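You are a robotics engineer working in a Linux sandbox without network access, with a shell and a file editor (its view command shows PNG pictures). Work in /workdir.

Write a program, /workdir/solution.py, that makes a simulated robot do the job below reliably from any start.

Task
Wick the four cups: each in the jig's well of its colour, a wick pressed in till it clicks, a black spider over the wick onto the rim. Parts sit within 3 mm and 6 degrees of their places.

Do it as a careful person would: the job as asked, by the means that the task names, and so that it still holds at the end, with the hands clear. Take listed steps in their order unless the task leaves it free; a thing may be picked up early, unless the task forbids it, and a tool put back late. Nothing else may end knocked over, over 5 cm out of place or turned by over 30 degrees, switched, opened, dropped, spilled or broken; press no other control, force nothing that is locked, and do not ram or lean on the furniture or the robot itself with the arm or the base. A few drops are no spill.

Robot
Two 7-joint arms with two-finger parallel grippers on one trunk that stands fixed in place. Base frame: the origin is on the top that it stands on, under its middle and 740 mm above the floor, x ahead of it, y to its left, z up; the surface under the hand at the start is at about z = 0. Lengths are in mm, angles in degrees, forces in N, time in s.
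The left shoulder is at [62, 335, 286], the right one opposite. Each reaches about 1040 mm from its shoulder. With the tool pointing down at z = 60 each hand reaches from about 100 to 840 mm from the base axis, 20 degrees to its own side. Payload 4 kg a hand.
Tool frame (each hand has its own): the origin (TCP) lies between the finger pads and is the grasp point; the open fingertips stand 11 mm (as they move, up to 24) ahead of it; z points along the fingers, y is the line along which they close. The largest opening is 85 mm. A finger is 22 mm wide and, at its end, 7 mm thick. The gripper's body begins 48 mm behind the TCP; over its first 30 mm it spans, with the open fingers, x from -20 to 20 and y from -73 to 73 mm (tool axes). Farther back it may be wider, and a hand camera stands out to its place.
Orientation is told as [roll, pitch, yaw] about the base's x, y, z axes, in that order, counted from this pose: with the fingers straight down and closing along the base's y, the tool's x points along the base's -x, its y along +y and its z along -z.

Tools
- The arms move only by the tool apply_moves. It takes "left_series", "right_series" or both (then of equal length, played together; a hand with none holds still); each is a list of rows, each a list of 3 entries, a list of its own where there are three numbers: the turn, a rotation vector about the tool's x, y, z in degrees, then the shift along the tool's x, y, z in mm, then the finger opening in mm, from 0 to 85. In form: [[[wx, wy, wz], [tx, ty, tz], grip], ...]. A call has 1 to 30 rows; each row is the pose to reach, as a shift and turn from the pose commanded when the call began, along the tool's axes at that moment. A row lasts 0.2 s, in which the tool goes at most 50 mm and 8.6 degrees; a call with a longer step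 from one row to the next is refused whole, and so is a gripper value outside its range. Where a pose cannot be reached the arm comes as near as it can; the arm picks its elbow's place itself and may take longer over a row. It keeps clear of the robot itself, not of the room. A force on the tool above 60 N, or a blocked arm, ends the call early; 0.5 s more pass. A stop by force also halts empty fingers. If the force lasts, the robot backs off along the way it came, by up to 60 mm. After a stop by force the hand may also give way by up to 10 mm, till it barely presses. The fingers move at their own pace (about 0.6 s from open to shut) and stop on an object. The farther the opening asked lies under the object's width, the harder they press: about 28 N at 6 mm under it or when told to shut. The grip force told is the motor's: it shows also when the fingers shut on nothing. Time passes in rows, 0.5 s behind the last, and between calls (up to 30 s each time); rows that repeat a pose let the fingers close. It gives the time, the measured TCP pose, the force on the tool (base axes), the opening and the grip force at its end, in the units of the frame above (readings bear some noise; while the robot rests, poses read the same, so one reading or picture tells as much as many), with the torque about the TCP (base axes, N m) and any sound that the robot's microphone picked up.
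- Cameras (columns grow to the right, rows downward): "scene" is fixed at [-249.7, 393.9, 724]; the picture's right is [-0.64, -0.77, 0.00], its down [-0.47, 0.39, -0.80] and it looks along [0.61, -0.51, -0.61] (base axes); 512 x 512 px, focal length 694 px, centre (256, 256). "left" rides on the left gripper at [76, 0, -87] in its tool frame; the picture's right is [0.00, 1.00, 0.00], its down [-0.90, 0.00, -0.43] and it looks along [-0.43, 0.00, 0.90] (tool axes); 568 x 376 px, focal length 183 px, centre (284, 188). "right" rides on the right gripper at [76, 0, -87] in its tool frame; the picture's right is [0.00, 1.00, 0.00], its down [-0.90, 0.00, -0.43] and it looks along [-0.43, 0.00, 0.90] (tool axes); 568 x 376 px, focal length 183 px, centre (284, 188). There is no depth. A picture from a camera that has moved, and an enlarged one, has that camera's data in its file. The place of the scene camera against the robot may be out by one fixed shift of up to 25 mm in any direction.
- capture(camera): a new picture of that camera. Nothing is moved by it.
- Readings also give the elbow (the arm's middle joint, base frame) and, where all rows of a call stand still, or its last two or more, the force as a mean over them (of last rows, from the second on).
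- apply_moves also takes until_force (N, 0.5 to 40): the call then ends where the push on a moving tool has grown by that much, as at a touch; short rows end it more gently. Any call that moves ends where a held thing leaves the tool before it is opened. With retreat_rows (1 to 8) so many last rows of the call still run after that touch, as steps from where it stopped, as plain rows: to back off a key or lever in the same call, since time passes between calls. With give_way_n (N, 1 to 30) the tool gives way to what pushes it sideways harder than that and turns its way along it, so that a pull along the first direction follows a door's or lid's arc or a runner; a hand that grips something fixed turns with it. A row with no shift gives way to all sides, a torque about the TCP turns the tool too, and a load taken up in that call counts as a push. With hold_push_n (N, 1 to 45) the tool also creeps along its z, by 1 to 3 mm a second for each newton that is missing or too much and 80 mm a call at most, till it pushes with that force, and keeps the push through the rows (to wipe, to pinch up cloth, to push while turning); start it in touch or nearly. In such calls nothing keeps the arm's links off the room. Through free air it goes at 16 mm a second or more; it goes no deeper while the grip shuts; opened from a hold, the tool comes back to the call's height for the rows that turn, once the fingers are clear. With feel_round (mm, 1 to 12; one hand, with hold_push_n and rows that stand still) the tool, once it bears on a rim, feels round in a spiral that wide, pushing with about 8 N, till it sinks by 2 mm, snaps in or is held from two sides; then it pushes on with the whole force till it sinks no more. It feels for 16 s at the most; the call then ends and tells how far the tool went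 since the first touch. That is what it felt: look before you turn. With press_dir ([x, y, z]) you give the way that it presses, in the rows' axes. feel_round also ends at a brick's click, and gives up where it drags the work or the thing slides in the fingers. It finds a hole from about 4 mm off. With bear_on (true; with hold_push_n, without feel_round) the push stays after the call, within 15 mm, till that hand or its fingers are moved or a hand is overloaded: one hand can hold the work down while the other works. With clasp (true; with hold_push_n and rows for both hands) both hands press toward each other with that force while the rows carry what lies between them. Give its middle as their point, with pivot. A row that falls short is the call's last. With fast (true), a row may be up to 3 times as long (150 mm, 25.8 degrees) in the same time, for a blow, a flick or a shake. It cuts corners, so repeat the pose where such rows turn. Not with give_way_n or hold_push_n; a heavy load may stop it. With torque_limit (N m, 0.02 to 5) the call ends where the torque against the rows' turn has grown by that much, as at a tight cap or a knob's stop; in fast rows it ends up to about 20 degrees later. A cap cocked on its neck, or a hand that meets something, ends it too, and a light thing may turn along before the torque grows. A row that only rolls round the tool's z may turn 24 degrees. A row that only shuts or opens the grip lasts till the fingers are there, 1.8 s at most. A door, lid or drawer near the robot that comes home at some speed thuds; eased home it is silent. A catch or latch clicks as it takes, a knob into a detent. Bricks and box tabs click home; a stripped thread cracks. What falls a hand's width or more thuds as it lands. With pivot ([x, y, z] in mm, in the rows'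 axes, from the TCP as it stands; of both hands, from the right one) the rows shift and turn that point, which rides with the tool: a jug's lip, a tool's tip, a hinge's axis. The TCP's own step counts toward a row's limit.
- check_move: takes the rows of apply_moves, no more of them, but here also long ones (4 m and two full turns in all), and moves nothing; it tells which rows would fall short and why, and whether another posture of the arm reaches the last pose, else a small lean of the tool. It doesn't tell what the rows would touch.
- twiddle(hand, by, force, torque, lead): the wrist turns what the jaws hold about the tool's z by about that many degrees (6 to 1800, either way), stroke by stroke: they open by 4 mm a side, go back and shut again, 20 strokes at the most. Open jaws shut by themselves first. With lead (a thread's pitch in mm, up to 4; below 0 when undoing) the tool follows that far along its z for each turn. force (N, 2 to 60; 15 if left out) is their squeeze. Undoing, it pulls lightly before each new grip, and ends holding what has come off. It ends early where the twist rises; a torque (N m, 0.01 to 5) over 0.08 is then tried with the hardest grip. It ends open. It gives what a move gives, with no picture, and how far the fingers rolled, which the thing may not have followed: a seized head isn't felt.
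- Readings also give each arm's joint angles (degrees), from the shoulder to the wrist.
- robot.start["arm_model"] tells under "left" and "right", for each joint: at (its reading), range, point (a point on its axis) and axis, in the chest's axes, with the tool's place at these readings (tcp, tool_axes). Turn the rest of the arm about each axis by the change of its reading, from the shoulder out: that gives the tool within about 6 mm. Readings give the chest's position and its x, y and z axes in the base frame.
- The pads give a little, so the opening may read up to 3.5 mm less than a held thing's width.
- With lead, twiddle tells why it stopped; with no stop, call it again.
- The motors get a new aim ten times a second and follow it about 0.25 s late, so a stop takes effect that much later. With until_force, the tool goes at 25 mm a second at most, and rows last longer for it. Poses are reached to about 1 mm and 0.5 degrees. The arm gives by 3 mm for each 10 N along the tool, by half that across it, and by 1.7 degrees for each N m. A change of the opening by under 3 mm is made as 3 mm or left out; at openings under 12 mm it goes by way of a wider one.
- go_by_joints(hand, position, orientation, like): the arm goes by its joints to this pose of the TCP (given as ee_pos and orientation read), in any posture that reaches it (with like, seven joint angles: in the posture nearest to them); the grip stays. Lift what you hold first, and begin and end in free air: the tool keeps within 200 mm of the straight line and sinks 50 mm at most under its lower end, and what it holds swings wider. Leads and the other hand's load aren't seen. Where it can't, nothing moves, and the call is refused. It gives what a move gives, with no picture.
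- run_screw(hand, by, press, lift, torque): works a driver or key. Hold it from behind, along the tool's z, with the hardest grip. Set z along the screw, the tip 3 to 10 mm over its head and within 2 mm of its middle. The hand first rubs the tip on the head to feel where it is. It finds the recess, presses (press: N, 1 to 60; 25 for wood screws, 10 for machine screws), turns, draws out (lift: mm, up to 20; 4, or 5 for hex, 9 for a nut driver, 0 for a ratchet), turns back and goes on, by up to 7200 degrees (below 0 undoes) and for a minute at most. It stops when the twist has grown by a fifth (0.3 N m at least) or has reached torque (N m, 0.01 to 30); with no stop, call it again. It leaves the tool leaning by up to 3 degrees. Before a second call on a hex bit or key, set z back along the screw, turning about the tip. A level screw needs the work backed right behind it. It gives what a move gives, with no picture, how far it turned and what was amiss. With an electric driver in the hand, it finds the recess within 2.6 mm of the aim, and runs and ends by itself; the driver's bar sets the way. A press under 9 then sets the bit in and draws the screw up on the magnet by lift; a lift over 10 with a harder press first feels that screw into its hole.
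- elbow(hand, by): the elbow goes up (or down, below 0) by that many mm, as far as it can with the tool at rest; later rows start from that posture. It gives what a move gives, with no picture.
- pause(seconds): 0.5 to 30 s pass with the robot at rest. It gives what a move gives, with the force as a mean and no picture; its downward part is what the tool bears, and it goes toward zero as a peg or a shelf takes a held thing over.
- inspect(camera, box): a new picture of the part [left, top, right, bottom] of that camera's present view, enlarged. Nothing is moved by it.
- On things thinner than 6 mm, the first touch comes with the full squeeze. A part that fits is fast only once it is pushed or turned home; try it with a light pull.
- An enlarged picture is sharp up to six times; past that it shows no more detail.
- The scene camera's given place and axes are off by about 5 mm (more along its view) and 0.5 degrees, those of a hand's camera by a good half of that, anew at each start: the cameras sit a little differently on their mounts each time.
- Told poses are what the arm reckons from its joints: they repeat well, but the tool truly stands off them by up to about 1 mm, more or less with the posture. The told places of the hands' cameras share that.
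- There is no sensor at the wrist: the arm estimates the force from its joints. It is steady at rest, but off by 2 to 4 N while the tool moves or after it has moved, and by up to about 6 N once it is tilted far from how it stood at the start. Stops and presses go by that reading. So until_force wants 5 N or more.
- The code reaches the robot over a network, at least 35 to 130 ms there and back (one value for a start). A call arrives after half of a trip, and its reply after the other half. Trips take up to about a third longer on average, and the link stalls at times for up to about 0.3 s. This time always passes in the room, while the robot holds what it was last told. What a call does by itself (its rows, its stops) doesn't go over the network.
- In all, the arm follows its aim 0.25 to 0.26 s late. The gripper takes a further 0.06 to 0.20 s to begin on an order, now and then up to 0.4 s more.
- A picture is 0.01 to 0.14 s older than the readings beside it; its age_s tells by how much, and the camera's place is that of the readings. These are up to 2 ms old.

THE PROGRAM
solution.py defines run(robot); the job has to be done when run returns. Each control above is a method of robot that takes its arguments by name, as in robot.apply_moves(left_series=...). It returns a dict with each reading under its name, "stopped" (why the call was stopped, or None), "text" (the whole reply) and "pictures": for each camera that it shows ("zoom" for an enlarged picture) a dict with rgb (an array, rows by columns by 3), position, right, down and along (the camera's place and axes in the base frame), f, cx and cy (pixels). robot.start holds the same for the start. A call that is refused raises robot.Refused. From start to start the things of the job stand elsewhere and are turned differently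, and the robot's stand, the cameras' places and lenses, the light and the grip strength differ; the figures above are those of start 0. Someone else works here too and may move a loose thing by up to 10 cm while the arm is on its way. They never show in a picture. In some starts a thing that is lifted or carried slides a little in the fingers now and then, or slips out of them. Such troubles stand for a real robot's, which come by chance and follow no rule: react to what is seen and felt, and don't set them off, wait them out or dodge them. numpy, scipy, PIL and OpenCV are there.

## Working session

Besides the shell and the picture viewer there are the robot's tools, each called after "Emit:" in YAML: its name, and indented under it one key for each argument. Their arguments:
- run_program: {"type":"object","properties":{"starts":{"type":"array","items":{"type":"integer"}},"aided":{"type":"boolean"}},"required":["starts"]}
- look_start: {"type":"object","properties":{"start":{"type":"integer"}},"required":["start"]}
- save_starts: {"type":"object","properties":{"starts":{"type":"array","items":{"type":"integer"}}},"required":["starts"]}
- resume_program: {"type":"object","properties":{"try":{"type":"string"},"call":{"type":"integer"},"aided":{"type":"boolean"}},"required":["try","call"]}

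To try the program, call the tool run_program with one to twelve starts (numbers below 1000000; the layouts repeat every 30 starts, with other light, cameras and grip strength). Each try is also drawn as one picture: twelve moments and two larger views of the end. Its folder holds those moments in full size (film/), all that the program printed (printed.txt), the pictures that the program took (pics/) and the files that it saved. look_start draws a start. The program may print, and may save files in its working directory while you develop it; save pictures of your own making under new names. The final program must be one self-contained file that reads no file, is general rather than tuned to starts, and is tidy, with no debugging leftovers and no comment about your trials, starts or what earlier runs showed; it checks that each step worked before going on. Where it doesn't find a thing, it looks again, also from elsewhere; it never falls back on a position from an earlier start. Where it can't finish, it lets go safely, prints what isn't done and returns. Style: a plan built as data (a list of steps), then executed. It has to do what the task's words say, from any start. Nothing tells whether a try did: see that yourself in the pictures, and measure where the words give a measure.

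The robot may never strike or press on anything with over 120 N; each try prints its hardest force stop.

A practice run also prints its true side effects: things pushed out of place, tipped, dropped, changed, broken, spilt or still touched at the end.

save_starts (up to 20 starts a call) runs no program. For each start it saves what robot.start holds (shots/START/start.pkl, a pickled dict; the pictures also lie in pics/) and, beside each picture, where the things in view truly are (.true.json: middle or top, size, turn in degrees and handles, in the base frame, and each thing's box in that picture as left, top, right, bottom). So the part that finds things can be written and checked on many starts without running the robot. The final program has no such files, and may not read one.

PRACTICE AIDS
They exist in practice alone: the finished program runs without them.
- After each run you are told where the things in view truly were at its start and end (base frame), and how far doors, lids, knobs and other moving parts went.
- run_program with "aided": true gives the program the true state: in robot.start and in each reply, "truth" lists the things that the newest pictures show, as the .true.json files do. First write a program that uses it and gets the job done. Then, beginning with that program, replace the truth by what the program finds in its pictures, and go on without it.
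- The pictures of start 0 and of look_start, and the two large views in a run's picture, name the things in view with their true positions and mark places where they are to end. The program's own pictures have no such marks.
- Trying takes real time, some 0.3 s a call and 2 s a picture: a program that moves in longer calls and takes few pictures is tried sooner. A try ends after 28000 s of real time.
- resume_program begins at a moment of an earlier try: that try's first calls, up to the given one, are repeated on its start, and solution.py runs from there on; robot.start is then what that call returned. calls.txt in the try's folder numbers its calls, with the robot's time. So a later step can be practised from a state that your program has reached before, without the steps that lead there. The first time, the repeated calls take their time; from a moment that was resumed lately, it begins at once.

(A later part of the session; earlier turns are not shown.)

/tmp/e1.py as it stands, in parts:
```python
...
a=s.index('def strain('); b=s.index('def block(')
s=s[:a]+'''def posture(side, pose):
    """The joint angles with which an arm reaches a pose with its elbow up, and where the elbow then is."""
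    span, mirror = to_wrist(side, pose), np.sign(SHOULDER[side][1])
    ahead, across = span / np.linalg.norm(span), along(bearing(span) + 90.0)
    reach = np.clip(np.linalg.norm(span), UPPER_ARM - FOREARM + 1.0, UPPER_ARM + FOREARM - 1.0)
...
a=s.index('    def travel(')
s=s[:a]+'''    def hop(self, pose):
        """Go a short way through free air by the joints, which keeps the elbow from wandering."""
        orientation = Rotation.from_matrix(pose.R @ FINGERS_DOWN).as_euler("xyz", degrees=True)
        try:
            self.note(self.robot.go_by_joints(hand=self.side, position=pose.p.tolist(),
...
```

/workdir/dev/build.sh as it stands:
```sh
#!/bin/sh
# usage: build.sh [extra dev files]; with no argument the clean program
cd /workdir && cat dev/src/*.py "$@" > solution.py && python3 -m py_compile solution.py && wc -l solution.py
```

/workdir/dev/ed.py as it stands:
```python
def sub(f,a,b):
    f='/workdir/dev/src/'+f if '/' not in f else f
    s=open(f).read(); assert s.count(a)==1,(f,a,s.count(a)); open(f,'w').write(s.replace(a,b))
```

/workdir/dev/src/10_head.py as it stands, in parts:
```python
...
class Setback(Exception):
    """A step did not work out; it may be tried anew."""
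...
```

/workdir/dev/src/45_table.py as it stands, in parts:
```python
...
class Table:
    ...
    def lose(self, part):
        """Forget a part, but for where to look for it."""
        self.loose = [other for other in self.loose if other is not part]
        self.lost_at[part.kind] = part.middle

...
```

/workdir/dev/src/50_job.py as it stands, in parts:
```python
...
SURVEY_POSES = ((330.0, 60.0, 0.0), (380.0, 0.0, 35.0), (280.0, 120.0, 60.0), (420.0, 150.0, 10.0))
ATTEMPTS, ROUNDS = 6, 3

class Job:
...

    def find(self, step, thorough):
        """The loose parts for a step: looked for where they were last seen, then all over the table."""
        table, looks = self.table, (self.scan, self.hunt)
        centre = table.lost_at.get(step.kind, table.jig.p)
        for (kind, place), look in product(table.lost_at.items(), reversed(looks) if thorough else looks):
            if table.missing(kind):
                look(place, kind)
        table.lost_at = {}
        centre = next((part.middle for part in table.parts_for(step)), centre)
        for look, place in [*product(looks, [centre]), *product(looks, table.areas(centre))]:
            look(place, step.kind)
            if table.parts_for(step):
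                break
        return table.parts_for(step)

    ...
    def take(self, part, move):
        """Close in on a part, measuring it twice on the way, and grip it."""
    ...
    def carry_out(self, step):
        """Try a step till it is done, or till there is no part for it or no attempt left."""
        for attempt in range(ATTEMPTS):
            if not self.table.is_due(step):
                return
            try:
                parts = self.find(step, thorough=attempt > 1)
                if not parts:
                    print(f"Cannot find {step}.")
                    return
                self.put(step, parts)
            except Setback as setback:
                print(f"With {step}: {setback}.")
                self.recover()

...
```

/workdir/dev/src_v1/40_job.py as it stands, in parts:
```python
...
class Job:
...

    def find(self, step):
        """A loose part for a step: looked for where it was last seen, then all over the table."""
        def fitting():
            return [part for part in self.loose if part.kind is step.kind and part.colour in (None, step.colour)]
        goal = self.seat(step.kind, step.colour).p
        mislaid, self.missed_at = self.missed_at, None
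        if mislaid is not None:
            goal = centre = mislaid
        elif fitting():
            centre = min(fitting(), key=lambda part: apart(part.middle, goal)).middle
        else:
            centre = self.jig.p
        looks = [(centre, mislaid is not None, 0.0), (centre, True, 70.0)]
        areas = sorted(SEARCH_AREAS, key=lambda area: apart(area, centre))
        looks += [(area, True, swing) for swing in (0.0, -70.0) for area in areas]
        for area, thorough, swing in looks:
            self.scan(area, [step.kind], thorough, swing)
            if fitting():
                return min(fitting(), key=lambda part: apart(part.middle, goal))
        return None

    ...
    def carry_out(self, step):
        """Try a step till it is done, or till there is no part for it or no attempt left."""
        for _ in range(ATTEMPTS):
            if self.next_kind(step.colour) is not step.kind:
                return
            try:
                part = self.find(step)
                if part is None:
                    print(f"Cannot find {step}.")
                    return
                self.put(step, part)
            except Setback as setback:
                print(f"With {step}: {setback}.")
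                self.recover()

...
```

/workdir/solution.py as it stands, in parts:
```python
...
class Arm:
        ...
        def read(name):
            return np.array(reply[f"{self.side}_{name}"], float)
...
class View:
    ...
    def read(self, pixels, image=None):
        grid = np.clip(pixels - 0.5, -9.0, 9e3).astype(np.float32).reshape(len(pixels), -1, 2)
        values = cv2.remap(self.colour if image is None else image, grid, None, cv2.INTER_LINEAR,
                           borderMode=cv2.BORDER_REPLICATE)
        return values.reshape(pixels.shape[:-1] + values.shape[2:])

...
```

```bash
cd /workdir; cut -c1-235 runs/050_start8/dev.log | grep -v "is_home\|aim_at" | head -48
```

```text
1032.0 p002 restored 049_start8:844
1043.9 p012 scan [292.  29.] [ spider@[369.7 -19.8   4.3] yaw101 lean0.0 s0.55,  spider@[ 380.6 -368.6    7.5] yaw0 lean0.0 s0.87,  spider@[ 307.8 -365.5    7.9] yaw-6 lean0.0 s0.90] 
1048.8 p017 scan [370. -20.] [ spider@[369.5 -19.3   6.7] yaw101 lean0.0 s0.57,  spider@[ 307.8 -365.5    7.9] yaw-6 lean0.0 s0.90,  spider@[ 380.6 -368.6    7.5] yaw0 lean0.0 s0.87] 
1048.8 p017 plan  spider@[369.5 -19.3   6.7] yaw101 lean0.0 s0.57 -> cost4 right open30 tcp@[ 0.  0. 36.] to [283.6  40.7  67. ] yaw120.0 lean0 polar[436.  59. 103. -59.  -0.] from polar[441.  46.  43. -64.  -0.] roll0.00 
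1058.7 p024   ! measure the spider is no longer where it was
1058.7 p024   ! take the spider is no longer where it was
1071.0 p033 recover r[ 329.9 -420.4  329.9] w85.3 lost [('spider', array([369.5, -19.3,  19.2]))] 
1081.4 p042 scan [369. -19.] [ spider@[369.6 -19.    8.9] yaw101 lean0.0 s0.62,  spider@[ 307.8 -365.5    7.9] yaw-6 lean0.0 s0.90,  spider@[ 380.6 -368.6    7.5] yaw0 lean0.0 s0.87] 
1085.8 p047 scan [370. -19.] [ spider@[369.7 -19.    8.8] yaw101 lean0.0 s0.61,  spider@[ 307.8 -365.5    7.9] yaw-6 lean0.0 s0.90,  spider@[ 380.6 -368.6    7.5] yaw0 lean0.0 s0.87] 
1085.8 p047 plan  spider@[369.7 -19.    8.8] yaw101 lean0.0 s0.61 -> cost4 right open30 tcp@[ 0.  0. 36.] to [283.6  40.7  67. ] yaw120.0 lean0 polar[436.  59. 103. -59.  -0.] from polar[441.  46.  45. -64.  -0.] roll0.00 
1095.8 p054   ! measure the spider is no longer where it was
1095.8 p054   ! take the spider is no longer where it was
1108.0 p063 recover r[ 330.  -420.1  329.7] w85.3 lost [('spider', array([369.7, -19. ,  21.3]))] 
1136.7 p087 search [370. -19.  21.] r150.0 [ spider@[369.4 -19.1  24.1] yaw-19 lean179.4 s0.66] cpu13
1181.7 p115 search [369. -19.  12.] r45.0 [ spider@[369.5 -18.9  24.1] yaw-139 lean179.6 s0.66] cpu13
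1201.7 p123 scan [369. -19.] [ spider@[369.5 -18.9  24.1] yaw-139 lean179.6 s0.66,  spider@[ 307.8 -365.5    7.9] yaw-6 lean0.0 s0.90,  spider@[ 380.6 -368.6    7.5] yaw0 lean0.0 s0.87] 
1201.7 p123 plan  spider@[369.5 -18.9  24.1] yaw-139 lean179.6 s0.66 -> cost119 left open20 tcp@[-15.6 -27.  -11.9] to [ 373.1 -243.5   28.5] yaw-128.7 lean126 polar[545. -73.  61.  53. -34.] from polar[593. -42.  36.  24.  20.] roll-0
1225.5 p139 measure  spider@[369.8 -19.5  24.6] yaw-139 lean179.8 s0.66 
1234.3 p147 measure  spider@[370.3 -19.6  24.9] yaw-139 lean179.7 s0.66 
1237.2 p150 take l[399.6 -29.7  36.5] w6.7 
1244.9 p153 lower above 1.6 F[-0.2  0.6  1.1] 
1295.2 p188 search [ 383. -247.   23.] r150.0 [ spider@[ 372.2 -243.4   27.6] yaw-128 lean124.7 s0.65] cpu14
1341.8 p214 search [ 382. -247.   21.] r45.0 [ spider@[ 372.5 -243.    27.8] yaw-20 lean125.0 s0.73] cpu13
1363.0 p225 scan [ 382. -246.] [ spider@[ 380.2 -368.7    7.4] yaw0 lean0.0 s0.84,  spider@[ 307.3 -365.7    8.1] yaw114 lean0.0 s0.71,  spider@[ 372.5 -243.    27.8] yaw-20 lean125.0 s0.73] 
1363.0 p225 plan  spider@[ 372.5 -243.    27.8] yaw-20 lean125.0 s0.73 -> cost137 right open20 tcp@[42.7  0.   8.1] to [309.4 264.4  18.5] yaw-40.0 lean35 polar[620.  45.  50.  95. -45.] from polar[546.   1.  58. -21.  45.] roll0.00 
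1373.0 p232 measure  spider@[ 371.4 -243.    27.7] yaw-20 lean125.1 s0.73 
1378.6 p237 measure  spider@[ 372.1 -243.1   27.4] yaw-20 lean124.9 s0.73 
1384.0 p243 take r[ 402.5 -254.    58.5] w6.7 
1402.0 p248 lower above 0.8 F[2.5 0.1 1.3] 
1473.1 p301 search [304. 269.  30.] r150.0 [ spider@[304.7 267.8   7.9] yaw-160 lean0.3 s0.69] cpu16
1518.9 p324 search [305. 268.  20.] r45.0 [ spider@[304.8 267.2   8.2] yaw80 lean0.5 s0.67] cpu12
1537.0 p331 scan [305. 267.] [ spider@[304.6 267.7   9.4] yaw80 lean0.0 s0.77,  spider@[ 380.2 -368.7    7.4] yaw0 lean0.0 s0.84,  spider@[ 307.3 -365.7    8.1] yaw114 lean0.0 s0.71] 
1537.0 p331 plan  spider@[304.6 267.7   9.4] yaw80 lean0.0 s0.77 -> cost8 left open30 tcp@[ 0.7 -2.7 37.3] to [283.6  40.7  67. ] yaw0.0 lean0 polar[411. -55. 104. -20.   8.] from polar[295. -12.  47.  17.   8.] roll0.00 
1543.8 p337 measure  spider@[305.4 267.4   8.6] yaw80 lean0.1 s0.77 
1549.3 p342 measure  spider@[305.6 267.4   8. ] yaw80 lean0.2 s0.77 
1550.6 p343 take l[308.3 267.4  45.5] w15.9 
1557.2 p347 in hand shift [ 0.3 -0.2  0.4] turn [ 0.1 -0.1 -0.1]
1563.3 p352 lower above -0.0 F[ 0.2  1.8 -0.7] 
1564.3 p354 in hand shift [ 0.1  0.  -0. ] turn [ 0.2 -0.2 -0.2]
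1584.1 p372 scan [ 307. -366.] [ spider@[ 307.2 -365.7    8.8] yaw114 lean0.0 s0.65,  spider@[ 380.  -368.7    9.6] yaw0 lean0.0 s0.58] 
1584.1 p372 plan  spider@[ 307.2 -365.7    8.8] yaw114 lean0.0 s0.65 -> cost9 right open30 tcp@[-0.  -2.8 37.3] to [283.6 -37.3  67. ] yaw120.0 lean0 polar[414.  51. 104. -21.   8.] from polar[287.  -2.  46.  26.   8.] roll0.00 
1591.9 p378 measure  spider@[ 307.4 -365.7    6.8] yaw114 lean0.2 s0.65 
1597.5 p383 measure  spider@[ 307.4 -365.5    6.9] yaw113 lean0.2 s0.65 
1599.2 p384 take r[ 309.9 -364.8   44.5] w15.1 
1607.0 p388 in hand shift [ 0.5  0.4 -0.1] turn [-0.1  0.   0.9]
1615.9 p396 lower above -1.0 F[ 0.9 -0.4  3.1] 
1617.0 p398 in hand shift [0.1 0.5 0. ] turn [-0.2  0.   0.3]
1631.5 p411 scan [ 380. -369.] [ spider@[ 380.1 -368.8    8.7] yaw-0 lean0.0 s0.66] 
```

Emit:
resume_program:
  try: "049_start6"
  call: 1158

```text
start 6: the program ran to its end; ended at 2350 s after 589 calls; force stops 0; side effects: none; picture: runs/051_start6/film.png
truly, at the start (base frame, mm): wicking jig middle [225.0, -47.0, 16.0], turned -90.0 degrees; candle cup middle [231.0, 211.0, 38.0], turned -96.0 degrees; wick spider middle [236.0, -320.0, 20.0], turned -73.0 degrees; candle cup middle [328.0, 289.0, 38.0], turned -96.0 degrees; wick spider middle [249.0, -414.0, 20.0], turned -90.0 degrees; candle cup middle [241.0, 299.0, 38.0], turned -96.0 degrees; wick spider middle [341.0, -333.0, 20.0], turned -90.0 degrees; candle cup middle [319.0, 202.0, 38.0], turned -96.0 degrees; wick spider middle [341.0, -415.0, 20.0], turned -90.0 degrees; stiff wick middle [224.0, -263.0, 54.0], turned -90.0 degrees; stiff wick middle [272.0, -263.0, 54.0], turned -90.0 degrees; stiff wick middle [320.0, -264.0, 54.0], turned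 -90.0 degrees; stiff wick middle [368.0, -264.0, 54.0], turned -90.0 degrees; wicking leaflet middle [537.0, 27.0, 133.0], turned -95.0 degrees; wick board middle [295.0, -348.0, 4.0], turned -90.0 degrees; cup board middle [280.0, 250.0, 4.0], turned -96.0 degrees
truly, at the end (base frame, mm): wicking jig middle [225.0, -47.0, 16.0], turned -90.0 degrees; candle cup middle [234.0, 70.0, 44.0], turned -126.0 degrees; wick spider middle [230.0, 75.0, 79.0], turned 29.0 degrees; candle cup middle [233.0, -8.0, 44.0], turned -141.0 degrees; wick spider middle [240.0, -85.0, 79.0], turned -90.0 degrees; candle cup middle [233.0, -85.0, 44.0], turned -156.0 degrees; wick spider middle [230.0, -2.0, 79.0], turned 30.0 degrees; candle cup middle [233.0, -163.0, 44.0], turned -158.0 degrees; wick spider middle [239.0, -163.0, 79.0], turned -90.0 degrees; stiff wick middle [234.0, 70.0, 65.0], turned -130.0 degrees; stiff wick middle [233.0, -8.0, 65.0], turned -51.0 degrees; stiff wick middle [233.0, -85.0, 65.0], turned -55.0 degrees; wick board middle [295.0, -348.0, 4.0], turned -90.0 degrees; cup board middle [280.0, 250.0, 4.0], turned -96.0 degrees
With the wick for the purple well: the wick does not sit in the fingers as it should.
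done: 12
```

```bash
cd /workdir; cut -c1-235 runs/051_start6/dev.log | grep -v "is_home\|aim_at" | head -34
```

```text
1530.3 p002 restored 049_start6:1158
1534.8 p006 scan [ 294. -266.] [] 
1567.4 p028 search [ 294. -266.   11.] r150.0 [ wick@[ 270.5 -226.    10.7] yaw31 lean90.0 s0.64,  wick@[ 281.3 -212.6   11.4] yaw90 lean90.0 s0.42,  wick@[ 269.  -223.3    5.8] yaw126 lean32.9 s0.34] cpu13
1629.9 p057 search [ 294. -266.   11.] r45.0 [ wick@[ 270.4 -226.1    9.5] yaw31 lean89.7 s0.55] cpu12
1692.1 p102 search [ 235. -212.   11.] r45.0 [ wick@[ 270.3 -225.8   10.6] yaw-149 lean90.1 s0.68] cpu6
1703.1 p107 scan [ 294. -265.] [ wick@[ 270.3 -225.8   10.6] yaw-149 lean90.1 s0.68] 
1703.1 p107 plan  wick@[ 270.3 -225.8   10.6] yaw-149 lean90.1 s0.68 -> None 
1703.1 p107 plan  wick@[ 270.3 -225.8   10.6] yaw-149 lean90.1 s0.68 -> cost160 left open24 tcp@[  7.8 -20.   36.9] to [345.3  57.6  12. ] yaw-169.3 lean90 polar[427. -47.  33. -32.  -0.] from polar[635. -69.  32.  10.  -0.] roll-0.00 
1727.2 p123 measure  wick@[ 270.7 -225.9    7.9] yaw-150 lean89.0 s0.68 
1735.4 p130 measure  wick@[ 270.7 -226.1    8.2] yaw-150 lean88.8 s0.68 
1741.2 p136 take l[ 289.2 -257.9   32.9] w2.8 
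1749.3 p139 lower above -3.4 F[-2.  -0.5  3.9] 
1758.0 p147 scan [354.  12.] [] 
1786.0 p168 search [354.  12.   8.] r150.0 [ wick@[345.7  56.1  10.1] yaw-143 lean94.4 s0.69,  wick@[278.3 115.1   7. ] yaw-180 lean89.7 s0.45,  wick@[222.6  92.   58.8] yaw-143 lean18.6 s0.32] cpu11
1823.0 p190 search [354.  11.   7.] r45.0 [ wick@[346.   56.1   9.8] yaw26 lean95.1 s0.66] cpu11
1837.7 p195 scan [354.  11.] [ wick@[346.   56.1   9.8] yaw26 lean95.1 s0.66] 
1837.7 p195 plan  wick@[346.   56.1   9.8] yaw26 lean95.1 s0.66 -> cost203 left open24 tcp@[-19.    5.9  47.7] to [387.8  79.9   0. ] yaw80.0 lean0 polar[538. -68.  48. 131. -55.] from polar[618. -58.  25. -22.  40.] roll-0.00 cpu7
1853.0 p202 measure  wick@[345.2  56.7   9.3] yaw27 lean95.3 s0.66 
1861.5 p210 measure  wick@[345.4  57.2   9.1] yaw28 lean95.5 s0.66 
1867.0 p216 take l[354.2   9.4  25.6] w3.2 
1883.9 p226   ! the wick does not sit in the fingers as it should
1889.8 p229 lower above -0.4 F[-2.4  0.9  4.5] 
1912.3 p243 recover l[330.  420.4 330. ] w85.1 lost [('wick', array([387.5,  12. ,  45.6]))] 
1938.3 p264 search [388.  12.  46.] r150.0 [ wick@[277.1 112.8  33.5] yaw178 lean91.0 s0.37,  wick@[219.7  92.6  37.4] yaw-7 lean53.0 s0.32] cpu12
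1977.3 p289 search [277.  67.  33.] r45.0 [] cpu6
2009.4 p308 search [249.  71.  65.] r45.0 [] cpu5
2038.8 p330 search [388.  12.  46.] r45.0 [ wick@[387.3   9.8   1.2] yaw105 lean0.1 s0.72] cpu7
2048.8 p335 scan [387.  10.] [ wick@[387.3   9.9   0.2] yaw0 lean0.0 s0.86] 
2048.8 p335 plan  wick@[387.3   9.9   0.2] yaw0 lean0.0 s0.86 -> cost0 left open24 tcp@[ 0.  0. 88.] to [ 233.2 -164.8   19. ] yaw-30.1 lean0 polar[528. -71. 107.  -4.  -0.] from polar[460. -45.  88.  -0.  -0.] roll0.00 cpu3
2056.2 p340 measure  wick@[387.6   9.9   0.1] yaw0 lean0.5 s0.86 
2064.4 p348 measure  wick@[387.2   9.9  -0.3] yaw0 lean0.7 s0.86 
2065.7 p349 take l[387.4  10.1  88. ] w2.8 
2072.6 p354 in hand shift [ 1.5 -0.  -1.8] turn [-0.4 -0.4  0.1]
2080.4 p360     heard snap
```

```bash
cd /workdir; cat > /tmp/e.py <<'E'
exec(open('/workdir/dev/ed.py').read())
sub('50_job.py','def find(self, step, thorough):','def find(self, step):')
sub('50_job.py','product(table.lost_at.items(), reversed(looks) if thorough else looks)','product(table.lost_at.items(), looks)')
sub('50_job.py','for attempt in range(ATTEMPTS):','for _ in range(ATTEMPTS):')
sub('50_job.py','self.find(step, thorough=attempt > 1)','self.find(step)')
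sub('50_job.py','ATTEMPTS, ROUNDS = 6, 3','ATTEMPTS, ROUNDS = 8, 3')
E
python3 /tmp/e.py; dev/build.sh; cat > dev/unused.py <<'E'
import ast,re,collections
src=open('/workdir/solution.py').read(); t=ast.parse(src)
words=collections.Counter(re.findall(r'[A-Za-z_]\w*',src))
for n in ast.walk(t):
    names=[]
    if isinstance(n,(ast.FunctionDef,ast.ClassDef)): names=[n.name]
    elif isinstance(n,ast.Name) and isinstance(n.ctx,ast.Store): names=[n.id]
    elif isinstance(n,ast.Attribute) and isinstance(n.ctx,ast.Store): names=[n.attr]
    elif isinstance(n,ast.alias): names=[n.asname or n.name]
    for x in names:
        if words[x]<2 and not x.startswith('__'): print('once:',x)
for f in ast.walk(t):
    if isinstance(f,ast.FunctionDef):
        st={n.id for n in ast.walk(f) if isinstance(n,ast.Name) and isinstance(n.ctx,ast.Store)}|{a.arg for a in f.args.args}
        ld={n.id for n in ast.walk(f) if isinstance(n,ast.Name) and isinstance(n.ctx,ast.Load)}
        if st-ld-{'_','self'}: print(f.name,st-ld-{'_','self'})
print([i+1 for i,l in enumerate(src.split('\n')) if len(l)>120])
E
python3 dev/unused.py; sed -n '/    def put(self/,/    def put_back/p' solution.py
```

```text
1853 solution.py
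once: run
[]
    def put(self, step, parts):
        """Carry out a step; a part that lies, is hard to reach or is in the way goes to a free spot first."""
        table, seat = self.table, self.table.seat(step)
        for part in table.in_the_way(step) or parts:
            if part in parts and step.kind is not WICK and table.is_home(step, part):
                table.loose.remove(part)
                table.done.append(step)
                return
            yaws = np.arange(0.0, 360.0, step.kind.period or 15.0) if part in parts and not part.lies else ()
            move = self.choose_move(part, [seat @ upright(0.0, 0.0, 0.0, yaw) for yaw in yaws])
            if move:
                break
        table.tried_in_vain.append(part)
        if move is None:
            table.lose(part)
            raise Setback(f"no hand can get at the {part.kind.name}")
        self.take(part, move)
        table.tried_in_vain.remove(part)
        if apart(move.target.p, seat.p) > 1.0:
            self.set_down(move.arm, move.target)
            return
        move.arm.carry(move.target.at_height(step.kind.hover), table.hurdles())
        self.insert(move.arm, step)
        self.let_go(move.arm)
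        if step.kind is not WICK:
            self.verify(step)
        del table.lost_at[step.kind]
        table.done.append(step)

    def put_back(self, arm):
```

```bash
cd /workdir; cat > /tmp/e.py <<'E'
exec(open('/workdir/dev/ed.py').read())
sub('50_job.py','''        table.tried_in_vain.append(part)
        if move is None:
            table.lose(part)
            raise Setback(f"no hand can get at the {part.kind.name}")
        self.take(part, move)
        table.tried_in_vain.remove(part)
''','''        try:
            if move is None:
                raise Setback(f"no hand can get at the {part.kind.name}")
            self.take(part, move)
        except Setback:
            table.lose(part)
            table.tried_in_vain.append(part)
            raise
''')
E
python3 /tmp/e.py; dev/build.sh; python3 dev/unused.py
```

```text
1855 solution.py
once: run
[]
```

Emit:
run_program:
  starts: [139,140,141,143,146,147,122,124,127,131,133,136]

```text
start 139: the program ran to its end; ended at 801 s after 699 calls; force stops 0; side effects: none; picture: runs/052_start139/film.png
truly, at the start (base frame, mm): wicking jig middle [225.0, 3.0, 16.0], turned -90.0 degrees; candle cup middle [230.0, 256.0, 38.0], turned -102.0 degrees; wick spider middle [244.0, -286.0, 20.0], turned -90.0 degrees; candle cup middle [335.0, 324.0, 38.0], turned -102.0 degrees; wick spider middle [244.0, -368.0, 20.0], turned -90.0 degrees; candle cup middle [249.0, 342.0, 38.0], turned -102.0 degrees; wick spider middle [356.0, -287.0, 20.0], turned -48.0 degrees; candle cup middle [316.0, 238.0, 38.0], turned -102.0 degrees; wick spider middle [336.0, -368.0, 20.0], turned -90.0 degrees; stiff wick middle [218.0, -217.0, 54.0], turned -90.0 degrees; stiff wick middle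 [266.0, -217.0, 54.0], turned -90.0 degrees; stiff wick middle [314.0, -217.0, 54.0], turned -90.0 degrees; stiff wick middle [362.0, -217.0, 54.0], turned -90.0 degrees; wicking leaflet middle [532.0, 60.0, 133.0], turned -90.0 degrees; wick board middle [290.0, -302.0, 4.0], turned -90.0 degrees; cup board middle [283.0, 290.0, 4.0], turned -102.0 degrees
truly, at the end (base frame, mm): wicking jig middle [225.0, 3.0, 16.0], turned -90.0 degrees; candle cup middle [233.0, 121.0, 44.0], turned -117.0 degrees; wick spider middle [240.0, 121.0, 79.0], turned -89.0 degrees; candle cup middle [233.0, 43.0, 44.0], turned -162.0 degrees; wick spider middle [239.0, -37.0, 79.0], turned -90.0 degrees; candle cup middle [233.0, -36.0, 44.0], turned -162.0 degrees; wick spider middle [240.0, 43.0, 79.0], turned -90.0 degrees; candle cup middle [233.0, -114.0, 44.0], turned -144.0 degrees; wick spider middle [239.0, -114.0, 79.0], turned -90.0 degrees; stiff wick middle [233.0, 121.0, 65.0], turned -38.0 degrees; stiff wick middle [233.0, 43.0, 65.0], turned -54.0 degrees; stiff wick middle [233.0, -36.0, 65.0], turned -52.0 degrees; stiff wick middle [233.0, -114.0, 65.0], turned -67.0 degrees; wick board middle [290.0, -302.0, 4.0], turned -90.0 degrees; cup board middle [283.0, 290.0, 4.0], turned -102.0 degrees
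With the spider for the pink well: the spider is no longer where it was.

start 140: the program ran to its end; ended at 839 s after 723 calls; force stops 0; side effects: none; picture: runs/052_start140/film.png
truly, at the start (base frame, mm): wicking jig middle [175.0, -47.0, 16.0], turned -90.0 degrees; candle cup middle [184.0, 193.0, 38.0], turned -95.0 degrees; wick spider middle [191.0, -334.0, 20.0], turned -95.0 degrees; candle cup middle [280.0, 272.0, 38.0], turned -95.0 degrees; wick spider middle [185.0, -415.0, 20.0], turned -95.0 degrees; candle cup middle [193.0, 280.0, 38.0], turned -95.0 degrees; wick spider middle [283.0, -341.0, 20.0], turned -95.0 degrees; candle cup middle [272.0, 184.0, 38.0], turned -95.0 degrees; wick spider middle [276.0, -423.0, 20.0], turned -95.0 degrees; stiff wick middle [171.0, -263.0, 54.0], turned -95.0 degrees; stiff wick middle [219.0, -267.0, 54.0], turned -95.0 degrees; stiff wick middle [267.0, -271.0, 54.0], turned -95.0 degrees; stiff wick middle [315.0, -275.0, 54.0], turned -95.0 degrees; wicking leaflet middle [491.0, -41.0, 133.0], turned -98.0 degrees; wick board middle [236.0, -353.0, 4.0], turned -95.0 degrees
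truly, at the end (base frame, mm): wicking jig middle [175.0, -47.0, 16.0], turned -90.0 degrees; candle cup middle [183.0, 71.0, 44.0], turned -111.0 degrees; wick spider middle [189.0, 71.0, 79.0], turned -90.0 degrees; candle cup middle [184.0, -8.0, 44.0], turned -175.0 degrees; wick spider middle [180.0, -80.0, 79.0], turned 29.0 degrees; candle cup middle [183.0, -85.0, 44.0], turned -122.0 degrees; wick spider middle [181.0, -2.0, 79.0], turned 29.0 degrees; candle cup middle [183.0, -163.0, 44.0], turned -141.0 degrees; wick spider middle [181.0, -157.0, 79.0], turned 28.0 degrees; stiff wick middle [183.0, 71.0, 65.0], turned -37.0 degrees; stiff wick middle [184.0, -8.0, 65.0], turned -37.0 degrees; stiff wick middle [183.0, -85.0, 65.0], turned -50.0 degrees; stiff wick middle [183.0, -163.0, 65.0], turned -37.0 degrees; wick board middle [236.0, -353.0, 4.0], turned -95.0 degrees; cup board middle [232.0, 232.0, 4.0], turned -95.0 degrees
With the cup for the teal well: the left hand: stopped in row 16 (left hand): the held thing left the tool; the commanded pose is now the measured one.

start 141: the program ran to its end; ended at 830 s after 678 calls; force stops 0; side effects: none; picture: runs/052_start141/film.png
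truly, at the start (base frame, mm): wicking jig middle [298.0, -59.0, 16.0], turned -13.0 degrees; candle cup middle [280.0, 210.0, 38.0], turned -97.0 degrees; wick spider middle [306.0, -328.0, 20.0], turned -89.0 degrees; candle cup middle [379.0, 286.0, 38.0], turned -97.0 degrees; wick spider middle [307.0, -410.0, 20.0], turned -89.0 degrees; candle cup middle [291.0, 297.0, 38.0], turned -97.0 degrees; wick spider middle [398.0, -327.0, 20.0], turned -89.0 degrees; candle cup middle [367.0, 199.0, 38.0], turned -97.0 degrees; wick spider middle [399.0, -409.0, 20.0], turned -89.0 degrees; stiff wick middle [280.0, -259.0, 54.0], turned -89.0 degrees; stiff wick middle [328.0, -259.0, 54.0], turned -89.0 degrees; stiff wick middle [376.0, -258.0, 54.0], turned -89.0 degrees; stiff wick middle [424.0, -258.0, 54.0], turned -89.0 degrees; wicking leaflet middle [592.0, -11.0, 133.0], turned -93.0 degrees; wick board middle [353.0, -343.0, 4.0], turned -89.0 degrees; cup board middle [329.0, 248.0, 4.0], turned -97.0 degrees
truly, at the end (base frame, mm): wicking jig middle [298.0, -59.0, 16.0], turned -13.0 degrees; candle cup middle [185.0, -26.0, 44.0], turned -125.0 degrees; wick spider middle [187.0, -19.0, 79.0], turned -13.0 degrees; candle cup middle [261.0, -42.0, 44.0], turned -136.0 degrees; wick spider middle [339.0, -53.0, 79.0], turned -13.0 degrees; candle cup middle [338.0, -59.0, 44.0], turned -166.0 degrees; wick spider middle [263.0, -36.0, 79.0], turned -13.0 degrees; candle cup middle [414.0, -76.0, 44.0], turned -110.0 degrees; wick spider middle [417.0, -70.0, 79.0], turned -13.0 degrees; stiff wick middle [185.0, -26.0, 65.0], turned -51.0 degrees; stiff wick middle [261.0, -42.0, 65.0], turned -50.0 degrees; stiff wick middle [338.0, -59.0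, 65.0], turned -64.0 degrees; stiff wick middle [414.0, -76.0, 65.0], turned -80.0 degrees; wick board middle [353.0, -343.0, 4.0], turned -89.0 degrees; cup board middle [329.0, 248.0, 4.0], turned -97.0 degrees
With the spider for the orange well: the right hand: stopped in row 17 (right hand): the held thing left the tool; the commanded pose is now the measured one.

start 143: the program ran to its end; ended at 841 s after 705 calls; force stops 0; side effects: none; picture: runs/052_start143/film.png
truly, at the start (base frame, mm): wicking jig middle [298.0, -108.0, 16.0], turned 75.0 degrees; candle cup middle [299.0, 143.0, 38.0], turned -80.0 degrees; wick spider middle [294.0, -386.0, 20.0], turned -90.0 degrees; candle cup middle [370.0, 245.0, 38.0], turned -80.0 degrees; wick spider middle [294.0, -468.0, 20.0], turned -90.0 degrees; candle cup middle [284.0, 229.0, 38.0], turned -80.0 degrees; wick spider middle [371.0, -383.0, 20.0], turned -42.0 degrees; candle cup middle [386.0, 158.0, 38.0], turned -80.0 degrees; wick spider middle [386.0, -468.0, 20.0], turned -90.0 degrees; stiff wick middle [268.0, -317.0, 54.0], turned -90.0 degrees; stiff wick middle [316.0, -317.0, 54.0], turned -90.0 degrees; stiff wick middle [364.0, -317.0, 54.0], turned -90.0 degrees; stiff wick middle [412.0, -317.0, 54.0], turned -90.0 degrees; wick board middle [340.0, -402.0, 4.0], turned -90.0 degrees; wicking leaflet middle [594.0, -83.0, 133.0], turned -97.0 degrees; cup board middle [335.0, 194.0, 4.0], turned -80.0 degrees
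truly, at the end (base frame, mm): wicking jig middle [298.0, -108.0, 16.0], turned 75.0 degrees; candle cup middle [260.0, -218.0, 44.0], turned -109.0 degrees; wick spider middle [326.0, 12.0, 79.0], turned -45.0 degrees; candle cup middle [281.0, -143.0, 44.0], turned -125.0 degrees; wick spider middle [285.0, -138.0, 79.0], turned -45.0 degrees; candle cup middle [301.0, -69.0, 44.0], turned -110.0 degrees; wick spider middle [295.0, -67.0, 79.0], turned 75.0 degrees; candle cup middle [321.0, 8.0, 44.0], turned -95.0 degrees; wick spider middle [265.0, -214.0, 79.0], turned -44.0 degrees; stiff wick middle [301.0, -69.0, 65.0], turned -45.0 degrees; stiff wick middle [321.0, 8.0, 65.0], turned -30.0 degrees; stiff wick middle [281.0, -143.0, 65.0], turned -45.0 degrees; stiff wick middle [260.0, -218.0, 65.0], turned -60.0 degrees; wick board middle [340.0, -402.0, 4.0], turned -90.0 degrees; cup board middle [335.0, 194.0, 4.0], turned -80.0 degrees

start 146: the program ran to its end; ended at 941 s after 826 calls; force stops 0; side effects: none; picture: runs/052_start146/film.png
truly, at the start (base frame, mm): wicking jig middle [271.0, -6.0, 16.0], turned 128.0 degrees; candle cup middle [238.0, 223.0, 38.0], turned -78.0 degrees; wick spider middle [244.0, -286.0, 20.0], turned -90.0 degrees; candle cup middle [305.0, 327.0, 38.0], turned -78.0 degrees; wick spider middle [244.0, -368.0, 20.0], turned -90.0 degrees; candle cup middle [219.0, 309.0, 38.0], turned -78.0 degrees; wick spider middle [336.0, -286.0, 20.0], turned -90.0 degrees; candle cup middle [324.0, 241.0, 38.0], turned -78.0 degrees; wick spider middle [336.0, -368.0, 20.0], turned -90.0 degrees; stiff wick middle [218.0, -217.0, 54.0], turned -90.0 degrees; stiff wick middle [266.0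, -217.0, 54.0], turned -90.0 degrees; stiff wick middle [314.0, -217.0, 54.0], turned -90.0 degrees; stiff wick middle [362.0, -217.0, 54.0], turned -90.0 degrees; wicking leaflet middle [562.0, 2.0, 133.0], turned -91.0 degrees; wick board middle [290.0, -302.0, 4.0], turned -90.0 degrees; cup board middle [272.0, 275.0, 4.0], turned -78.0 degrees
truly, at the end (base frame, mm): wicking jig middle [271.0, -6.0, 16.0], turned 128.0 degrees; candle cup middle [338.0, -103.0, 44.0], turned -177.0 degrees; wick spider middle [192.0, 88.0, 79.0], turned 8.0 degrees; candle cup middle [289.0, -40.0, 44.0], turned -129.0 degrees; wick spider middle [337.0, -96.0, 79.0], turned 8.0 degrees; candle cup middle [240.0, 20.0, 44.0], turned -130.0 degrees; wick spider middle [239.0, 27.0, 79.0], turned 8.0 degrees; candle cup middle [193.0, 82.0, 44.0], turned -128.0 degrees; wick spider middle [289.0, -34.0, 79.0], turned 8.0 degrees; stiff wick middle [193.0, 82.0, 65.0], turned -46.0 degrees; stiff wick middle [240.0, 20.0, 65.0], turned -45.0 degrees; stiff wick middle [289.0, -40.0, 65.0], turned -61.0 degrees; stiff wick middle [338.0, -103.0, 65.0], turned -73.0 degrees; wick board middle [290.0, -302.0, 4.0], turned -90.0 degrees; cup board middle [271.0, 275.0, 4.0], turned -78.0 degrees
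With the cup for the pink well: the left hand: stopped in row 16 (left hand): the held thing left the tool; the commanded pose is now the measured one.

start 147: the program ran to its end; ended at 816 s after 710 calls; force stops 0; side effects: none; picture: runs/052_start147/film.png
truly, at the start (base frame, mm): wicking jig middle [275.0, -47.0, 16.0], turned -90.0 degrees; candle cup middle [278.0, 200.0, 38.0], turned -83.0 degrees; wick spider middle [305.0, -332.0, 20.0], turned -94.0 degrees; candle cup middle [355.0, 298.0, 38.0], turned -83.0 degrees; wick spider middle [292.0, -406.0, 20.0], turned 172.0 degrees; candle cup middle [267.0, 287.0, 38.0], turned -83.0 degrees; wick spider middle [397.0, -338.0, 20.0], turned -94.0 degrees; candle cup middle [365.0, 210.0, 38.0], turned -83.0 degrees; wick spider middle [392.0, -420.0, 20.0], turned -94.0 degrees; stiff wick middle [283.0, -262.0, 54.0], turned -94.0 degrees; stiff wick middle [331.0, -265.0, 54.0], turned -94.0 degrees; stiff wick middle [379.0, -268.0, 54.0], turned -94.0 degrees; stiff wick middle [427.0, -271.0, 54.0], turned -94.0 degrees; wick board middle [350.0, -351.0, 4.0], turned -94.0 degrees; wicking leaflet middle [593.0, -29.0, 133.0], turned -88.0 degrees
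truly, at the end (base frame, mm): wicking jig middle [275.0, -47.0, 16.0], turned -90.0 degrees; candle cup middle [283.0, 71.0, 44.0], turned -97.0 degrees; wick spider middle [289.0, 70.0, 79.0], turned -90.0 degrees; candle cup middle [282.0, -8.0, 44.0], turned -143.0 degrees; wick spider middle [290.0, -85.0, 79.0], turned -91.0 degrees; candle cup middle [283.0, -86.0, 44.0], turned -134.0 degrees; wick spider middle [289.0, -7.0, 79.0], turned -89.0 degrees; candle cup middle [283.0, -163.0, 44.0], turned -127.0 degrees; wick spider middle [288.0, -164.0, 79.0], turned -91.0 degrees; stiff wick middle [283.0, 71.0, 65.0], turned -48.0 degrees; stiff wick middle [282.0, -8.0, 65.0], turned -49.0 degrees; stiff wick middle [283.0, -86.0, 65.0], turned -68.0 degrees; stiff wick middle [283.0, -163.0, 65.0], turned -64.0 degrees; wick board middle [350.0, -351.0, 4.0], turned -94.0 degrees; cup board middle [316.0, 249.0, 4.0], turned -83.0 degrees
With the spider for the pink well: the right hand: stopped in row 7 (right hand): the held thing left the tool; the commanded pose is now the measured one.

start 122: the program ran to its end; ended at 763 s after 654 calls; force stops 0; side effects: none; picture: runs/052_start122/film.png
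truly, at the start (base frame, mm): wicking jig middle [256.0, 130.0, 16.0], turned -14.0 degrees; candle cup middle [240.0, 363.0, 38.0], turned -100.0 degrees; wick spider middle [265.0, -190.0, 20.0], turned 21.0 degrees; candle cup middle [342.0, 434.0, 38.0], turned -100.0 degrees; wick spider middle [244.0, -268.0, 20.0], turned -90.0 degrees; candle cup middle [255.0, 449.0, 38.0], turned -100.0 degrees; wick spider middle [336.0, -186.0, 20.0], turned -90.0 degrees; candle cup middle [327.0, 348.0, 38.0], turned -100.0 degrees; wick spider middle [336.0, -268.0, 20.0], turned -90.0 degrees; stiff wick middle [218.0, -117.0, 54.0], turned -90.0 degrees; stiff wick middle [266.0, -117.0, 54.0], turned -90.0 degrees; stiff wick middle [314.0, -117.0, 54.0], turned -90.0 degrees; stiff wick middle [362.0, -117.0, 54.0], turned -90.0 degrees; wicking leaflet middle [543.0, 105.0, 133.0], turned -92.0 degrees; cup board middle [291.0, 398.0, 4.0], turned -100.0 degrees; wick board middle [290.0, -202.0, 4.0], turned -90.0 degrees
truly, at the end (base frame, mm): wicking jig middle [256.0, 130.0, 16.0], turned -14.0 degrees; candle cup middle [144.0, 166.0, 44.0], turned 172.0 degrees; wick spider middle [147.0, 172.0, 79.0], turned -14.0 degrees; candle cup middle [220.0, 148.0, 44.0], turned -159.0 degrees; wick spider middle [374.0, 116.0, 79.0], turned -14.0 degrees; candle cup middle [295.0, 129.0, 44.0], turned -173.0 degrees; wick spider middle [223.0, 144.0, 79.0], turned -134.0 degrees; candle cup middle [372.0, 110.0, 44.0], turned -129.0 degrees; wick spider middle [297.0, 136.0, 79.0], turned -14.0 degrees; stiff wick middle [144.0, 166.0, 65.0], turned -81.0 degrees; stiff wick middle [220.0, 148.0, 65.0], turned -78.0 degrees; stiff wick middle [295.0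, 129.0, 65.0], turned -78.0 degrees; stiff wick middle [372.0, 110.0, 65.0], turned -53.0 degrees; cup board middle [291.0, 399.0, 4.0], turned -100.0 degrees; wick board middle [290.0, -202.0, 4.0], turned -90.0 degrees

start 124: the program ran to its end; ended at 854 s after 734 calls; force stops 0; side effects: none; picture: runs/052_start124/film.png
truly, at the start (base frame, mm): wicking jig middle [258.0, 85.0, 16.0], turned -122.0 degrees; candle cup middle [286.0, 344.0, 38.0], turned -88.0 degrees; wick spider middle [294.0, -186.0, 20.0], turned -90.0 degrees; candle cup middle [371.0, 435.0, 38.0], turned -88.0 degrees; wick spider middle [279.0, -261.0, 20.0], turned -170.0 degrees; candle cup middle [283.0, 432.0, 38.0], turned -88.0 degrees; wick spider middle [386.0, -186.0, 20.0], turned -90.0 degrees; candle cup middle [374.0, 347.0, 38.0], turned -88.0 degrees; wick spider middle [386.0, -268.0, 20.0], turned -90.0 degrees; stiff wick middle [268.0, -117.0, 54.0], turned -90.0 degrees; stiff wick middle [316.0, -117.0, 54.0], turned -90.0 degrees; stiff wick middle [364.0, -117.0, 54.0], turned -90.0 degrees; stiff wick middle [412.0, -117.0, 54.0], turned -90.0 degrees; wick board middle [340.0, -202.0, 4.0], turned -90.0 degrees; wicking leaflet middle [581.0, 124.0, 133.0], turned -97.0 degrees; cup board middle [329.0, 389.0, 4.0], turned -88.0 degrees
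truly, at the end (base frame, mm): wicking jig middle [258.0, 85.0, 16.0], turned -122.0 degrees; candle cup middle [328.0, 179.0, 44.0], turned -117.0 degrees; wick spider middle [333.0, 177.0, 79.0], turned -122.0 degrees; candle cup middle [285.0, 114.0, 44.0], turned -180.0 degrees; wick spider middle [249.0, 46.0, 79.0], turned -123.0 degrees; candle cup middle [244.0, 49.0, 44.0], turned 164.0 degrees; wick spider middle [290.0, 112.0, 79.0], turned -122.0 degrees; candle cup middle [202.0, -17.0, 44.0], turned -135.0 degrees; wick spider middle [203.0, -10.0, 79.0], turned -2.0 degrees; stiff wick middle [285.0, 114.0, 65.0], turned -72.0 degrees; stiff wick middle [328.0, 179.0, 65.0], turned -78.0 degrees; stiff wick middle [244.0, 49.0, 65.0], turned -56.0 degrees; stiff wick middle [202.0, -17.0, 65.0], turned -40.0 degrees; cup board middle [329.0, 389.0, 4.0], turned -88.0 degrees; wick board middle [340.0, -202.0, 4.0], turned -90.0 degrees
With the spider for the pink well: the fingers met something beside the spider.
With the spider for the purple well: the right hand: stopped in row 8 (right hand): the held thing left the tool; the commanded pose is now the measured one.

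start 127: the program ran to its end; ended at 776 s after 696 calls; force stops 0; side effects: none; picture: runs/052_start127/film.png
truly, at the start (base frame, mm): wicking jig middle [317.0, 51.0, 16.0], turned 180.0 degrees; candle cup middle [280.0, 250.0, 38.0], turned -88.0 degrees; wick spider middle [291.0, -295.0, 20.0], turned 11.0 degrees; candle cup middle [365.0, 341.0, 38.0], turned -88.0 degrees; wick spider middle [294.0, -368.0, 20.0], turned -90.0 degrees; candle cup middle [278.0, 338.0, 38.0], turned -88.0 degrees; wick spider middle [368.0, -291.0, 20.0], turned -2.0 degrees; candle cup middle [368.0, 253.0, 38.0], turned -88.0 degrees; wick spider middle [386.0, -368.0, 20.0], turned -90.0 degrees; stiff wick middle [268.0, -217.0, 54.0], turned -90.0 degrees; stiff wick middle [316.0, -217.0, 54.0], turned -90.0 degrees; stiff wick middle [364.0, -217.0, 54.0], turned -90.0 degrees; stiff wick middle [412.0, -217.0, 54.0], turned -90.0 degrees; wick board middle [340.0, -302.0, 4.0], turned -90.0 degrees; wicking leaflet middle [621.0, 7.0, 133.0], turned -93.0 degrees; cup board middle [323.0, 296.0, 4.0], turned -88.0 degrees
truly, at the end (base frame, mm): wicking jig middle [317.0, 51.0, 16.0], turned 180.0 degrees; candle cup middle [434.0, 43.0, 44.0], turned -103.0 degrees; wick spider middle [200.0, 38.0, 79.0], turned -180.0 degrees; candle cup middle [355.0, 44.0, 44.0], turned -133.0 degrees; wick spider middle [283.0, 46.0, 79.0], turned -60.0 degrees; candle cup middle [278.0, 43.0, 44.0], turned -134.0 degrees; wick spider middle [439.0, 46.0, 79.0], turned -61.0 degrees; candle cup middle [200.0, 44.0, 44.0], turned -119.0 degrees; wick spider middle [361.0, 47.0, 79.0], turned -61.0 degrees; stiff wick middle [200.0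, 44.0, 65.0], turned -41.0 degrees; stiff wick middle [278.0, 43.0, 65.0], turned -56.0 degrees; stiff wick middle [355.0, 44.0, 65.0], turned -51.0 degrees; stiff wick middle [434.0, 43.0, 65.0], turned -65.0 degrees; wick board middle [340.0, -302.0, 4.0], turned -90.0 degrees; cup board middle [323.0, 297.0, 4.0], turned -88.0 degrees
With the spider for the orange well: the spider is no longer where it was.

start 131: the program ran to its end; ended at 770 s after 655 calls; force stops 0; side effects: none; picture: runs/052_start131/film.png
truly, at the start (base frame, mm): wicking jig middle [247.0, -7.0, 16.0], turned 141.0 degrees; candle cup middle [250.0, 246.0, 38.0], turned -87.0 degrees; wick spider middle [239.0, -279.0, 20.0], turned -91.0 degrees; candle cup middle [332.0, 339.0, 38.0], turned -87.0 degrees; wick spider middle [239.0, -361.0, 20.0], turned -91.0 degrees; candle cup middle [245.0, 334.0, 38.0], turned -87.0 degrees; wick spider middle [346.0, -283.0, 20.0], turned 49.0 degrees; candle cup middle [338.0, 251.0, 38.0], turned -87.0 degrees; wick spider middle [331.0, -361.0, 20.0], turned -91.0 degrees; stiff wick middle [214.0, -209.0, 54.0], turned -91.0 degrees; stiff wick middle [262.0, -210.0, 54.0], turned -91.0 degrees; stiff wick middle [310.0, -210.0, 54.0], turned -91.0 degrees; stiff wick middle [358.0, -211.0, 54.0], turned -91.0 degrees; wicking leaflet middle [560.0, 16.0, 133.0], turned -90.0 degrees; wick board middle [285.0, -295.0, 4.0], turned -91.0 degrees; cup board middle [291.0, 292.0, 4.0], turned -87.0 degrees
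truly, at the end (base frame, mm): wicking jig middle [247.0, -7.0, 16.0], turned 141.0 degrees; candle cup middle [332.0, -87.0, 44.0], turned -110.0 degrees; wick spider middle [148.0, 67.0, 79.0], turned 20.0 degrees; candle cup middle [272.0, -37.0, 44.0], turned -140.0 degrees; wick spider middle [270.0, -32.0, 79.0], turned 21.0 degrees; candle cup middle [212.0, 12.0, 44.0], turned -155.0 degrees; wick spider middle [208.0, 8.0, 79.0], turned 141.0 degrees; candle cup middle [150.0, 61.0, 44.0], turned -141.0 degrees; wick spider middle [338.0, -88.0, 79.0], turned -99.0 degrees; stiff wick middle [150.0, 61.0, 65.0], turned -55.0 degrees; stiff wick middle [212.0, 12.0, 65.0], turned -48.0 degrees; stiff wick middle [272.0, -37.0, 65.0], turned -62.0 degrees; stiff wick middle [332.0, -87.0, 65.0], turned -78.0 degrees; wick board middle [285.0, -295.0, 4.0], turned -91.0 degrees; cup board middle [291.0, 292.0, 4.0], turned -87.0 degrees

start 133: the program ran to its end; ended at 762 s after 663 calls; force stops 0; side effects: none; picture: runs/052_start133/film.png
truly, at the start (base frame, mm): wicking jig middle [236.0, -53.0, 16.0], turned -44.0 degrees; candle cup middle [286.0, 205.0, 38.0], turned -84.0 degrees; wick spider middle [306.0, -329.0, 20.0], turned -90.0 degrees; candle cup middle [365.0, 302.0, 38.0], turned -84.0 degrees; wick spider middle [307.0, -411.0, 20.0], turned -90.0 degrees; candle cup middle [277.0, 293.0, 38.0], turned -84.0 degrees; wick spider middle [398.0, -329.0, 20.0], turned -90.0 degrees; candle cup middle [374.0, 214.0, 38.0], turned -84.0 degrees; wick spider middle [399.0, -411.0, 20.0], turned -90.0 degrees; stiff wick middle [280.0, -260.0, 54.0], turned -90.0 degrees; stiff wick middle [328.0, -260.0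, 54.0], turned -90.0 degrees; stiff wick middle [376.0, -260.0, 54.0], turned -90.0 degrees; stiff wick middle [424.0, -259.0, 54.0], turned -90.0 degrees; wicking leaflet middle [615.0, -53.0, 133.0], turned -93.0 degrees; cup board middle [325.0, 253.0, 4.0], turned -84.0 degrees; wick board middle [352.0, -345.0, 4.0], turned -90.0 degrees
truly, at the end (base frame, mm): wicking jig middle [236.0, -53.0, 16.0], turned -44.0 degrees; candle cup middle [158.0, 34.0, 44.0], turned -129.0 degrees; wick spider middle [162.0, 39.0, 79.0], turned -45.0 degrees; candle cup middle [213.0, -21.0, 44.0], turned -143.0 degrees; wick spider middle [273.0, -69.0, 79.0], turned -45.0 degrees; candle cup middle [269.0, -74.0, 44.0], turned -129.0 degrees; wick spider middle [217.0, -16.0, 79.0], turned -45.0 degrees; candle cup middle [326.0, -129.0, 44.0], turned -129.0 degrees; wick spider middle [330.0, -124.0, 79.0], turned -45.0 degrees; stiff wick middle [158.0, 34.0, 65.0], turned -36.0 degrees; stiff wick middle [213.0, -21.0, 65.0], turned -50.0 degrees; stiff wick middle [269.0, -74.0, 65.0], turned -65.0 degrees; stiff wick middle [326.0, -129.0, 65.0], turned -80.0 degrees; wick board middle [352.0, -345.0, 4.0], turned -90.0 degrees; cup board middle [325.0, 253.0, 4.0], turned -84.0 degrees

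start 136: the program ran to its end; ended at 976 s after 843 calls; force stops 0; side effects: none; picture: runs/052_start136/film.png
truly, at the start (base frame, mm): wicking jig middle [208.0, 99.0, 16.0], turned 0.0 degrees; candle cup middle [183.0, 337.0, 38.0], turned -84.0 degrees; wick spider middle [194.0, -186.0, 20.0], turned -90.0 degrees; candle cup middle [262.0, 433.0, 38.0], turned -84.0 degrees; wick spider middle [194.0, -268.0, 20.0], turned -90.0 degrees; candle cup middle [174.0, 424.0, 38.0], turned -84.0 degrees; wick spider middle [286.0, -186.0, 20.0], turned -90.0 degrees; candle cup middle [271.0, 345.0, 38.0], turned -84.0 degrees; wick spider middle [286.0, -268.0, 20.0], turned -90.0 degrees; stiff wick middle [168.0, -117.0, 54.0], turned -90.0 degrees; stiff wick middle [216.0, -117.0, 54.0], turned -90.0 degrees; stiff wick middle [264.0, -117.0, 54.0], turned -90.0 degrees; stiff wick middle [312.0, -117.0, 54.0], turned -90.0 degrees; wicking leaflet middle [497.0, 96.0, 133.0], turned -88.0 degrees; wick board middle [240.0, -202.0, 4.0], turned -90.0 degrees; cup board middle [222.0, 385.0, 4.0], turned -84.0 degrees
truly, at the end (base frame, mm): wicking jig middle [208.0, 99.0, 16.0], turned 0.0 degrees; candle cup middle [92.0, 107.0, 44.0], turned -85.0 degrees; wick spider middle [96.0, 104.0, 79.0], turned -120.0 degrees; candle cup middle [169.0, 107.0, 44.0], turned -159.0 degrees; wick spider middle [175.0, 105.0, 79.0], turned -121.0 degrees; candle cup middle [247.0, 107.0, 44.0], turned -159.0 degrees; wick spider middle [330.0, 105.0, 79.0], turned -119.0 degrees; candle cup middle [326.0, 108.0, 44.0], turned -115.0 degrees; wick spider middle [253.0, 105.0, 79.0], turned -120.0 degrees; stiff wick middle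 [92.0, 107.0, 65.0], turned -68.0 degrees; stiff wick middle [169.0, 107.0, 65.0], turned -83.0 degrees; stiff wick middle [247.0, 107.0, 65.0], turned -70.0 degrees; stiff wick middle [326.0, 108.0, 65.0], turned -75.0 degrees; cup board middle [223.0, 384.0, 4.0], turned -84.0 degrees; wick board middle [240.0, -202.0, 4.0], turned -90.0 degrees; wicking leaflet middle [497.0, 96.0, 133.0], turned -88.0 degrees
With the cup for the pink well: the left hand: stopped in row 7 (left hand): the held thing left the tool; the commanded pose is now the measured one.
With the spider for the pink well: the spider does not sit right.
With the spider for the purple well: the spider is no longer where it was.
```

```bash
cd /workdir; cmp solution.py runs/052_start136/solution.py && echo same; cp solution.py dev/solution_052.py; cp -r dev/src dev/src_v3b; python3 - <<'E'
from PIL import Image
import glob
ims=[Image.open(f) for f in sorted(glob.glob('/workdir/runs/052_*/film.png'))]
print(ims[0].size, [f.split('/')[-2] for f in sorted(glob.glob('/workdir/runs/052_*/film.png'))])
E
```

```text
same
(1280, 1000) ['052_start122', '052_start124', '052_start127', '052_start131', '052_start133', '052_start136', '052_start139', '052_start140', '052_start141', '052_start143', '052_start146', '052_start147']
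```

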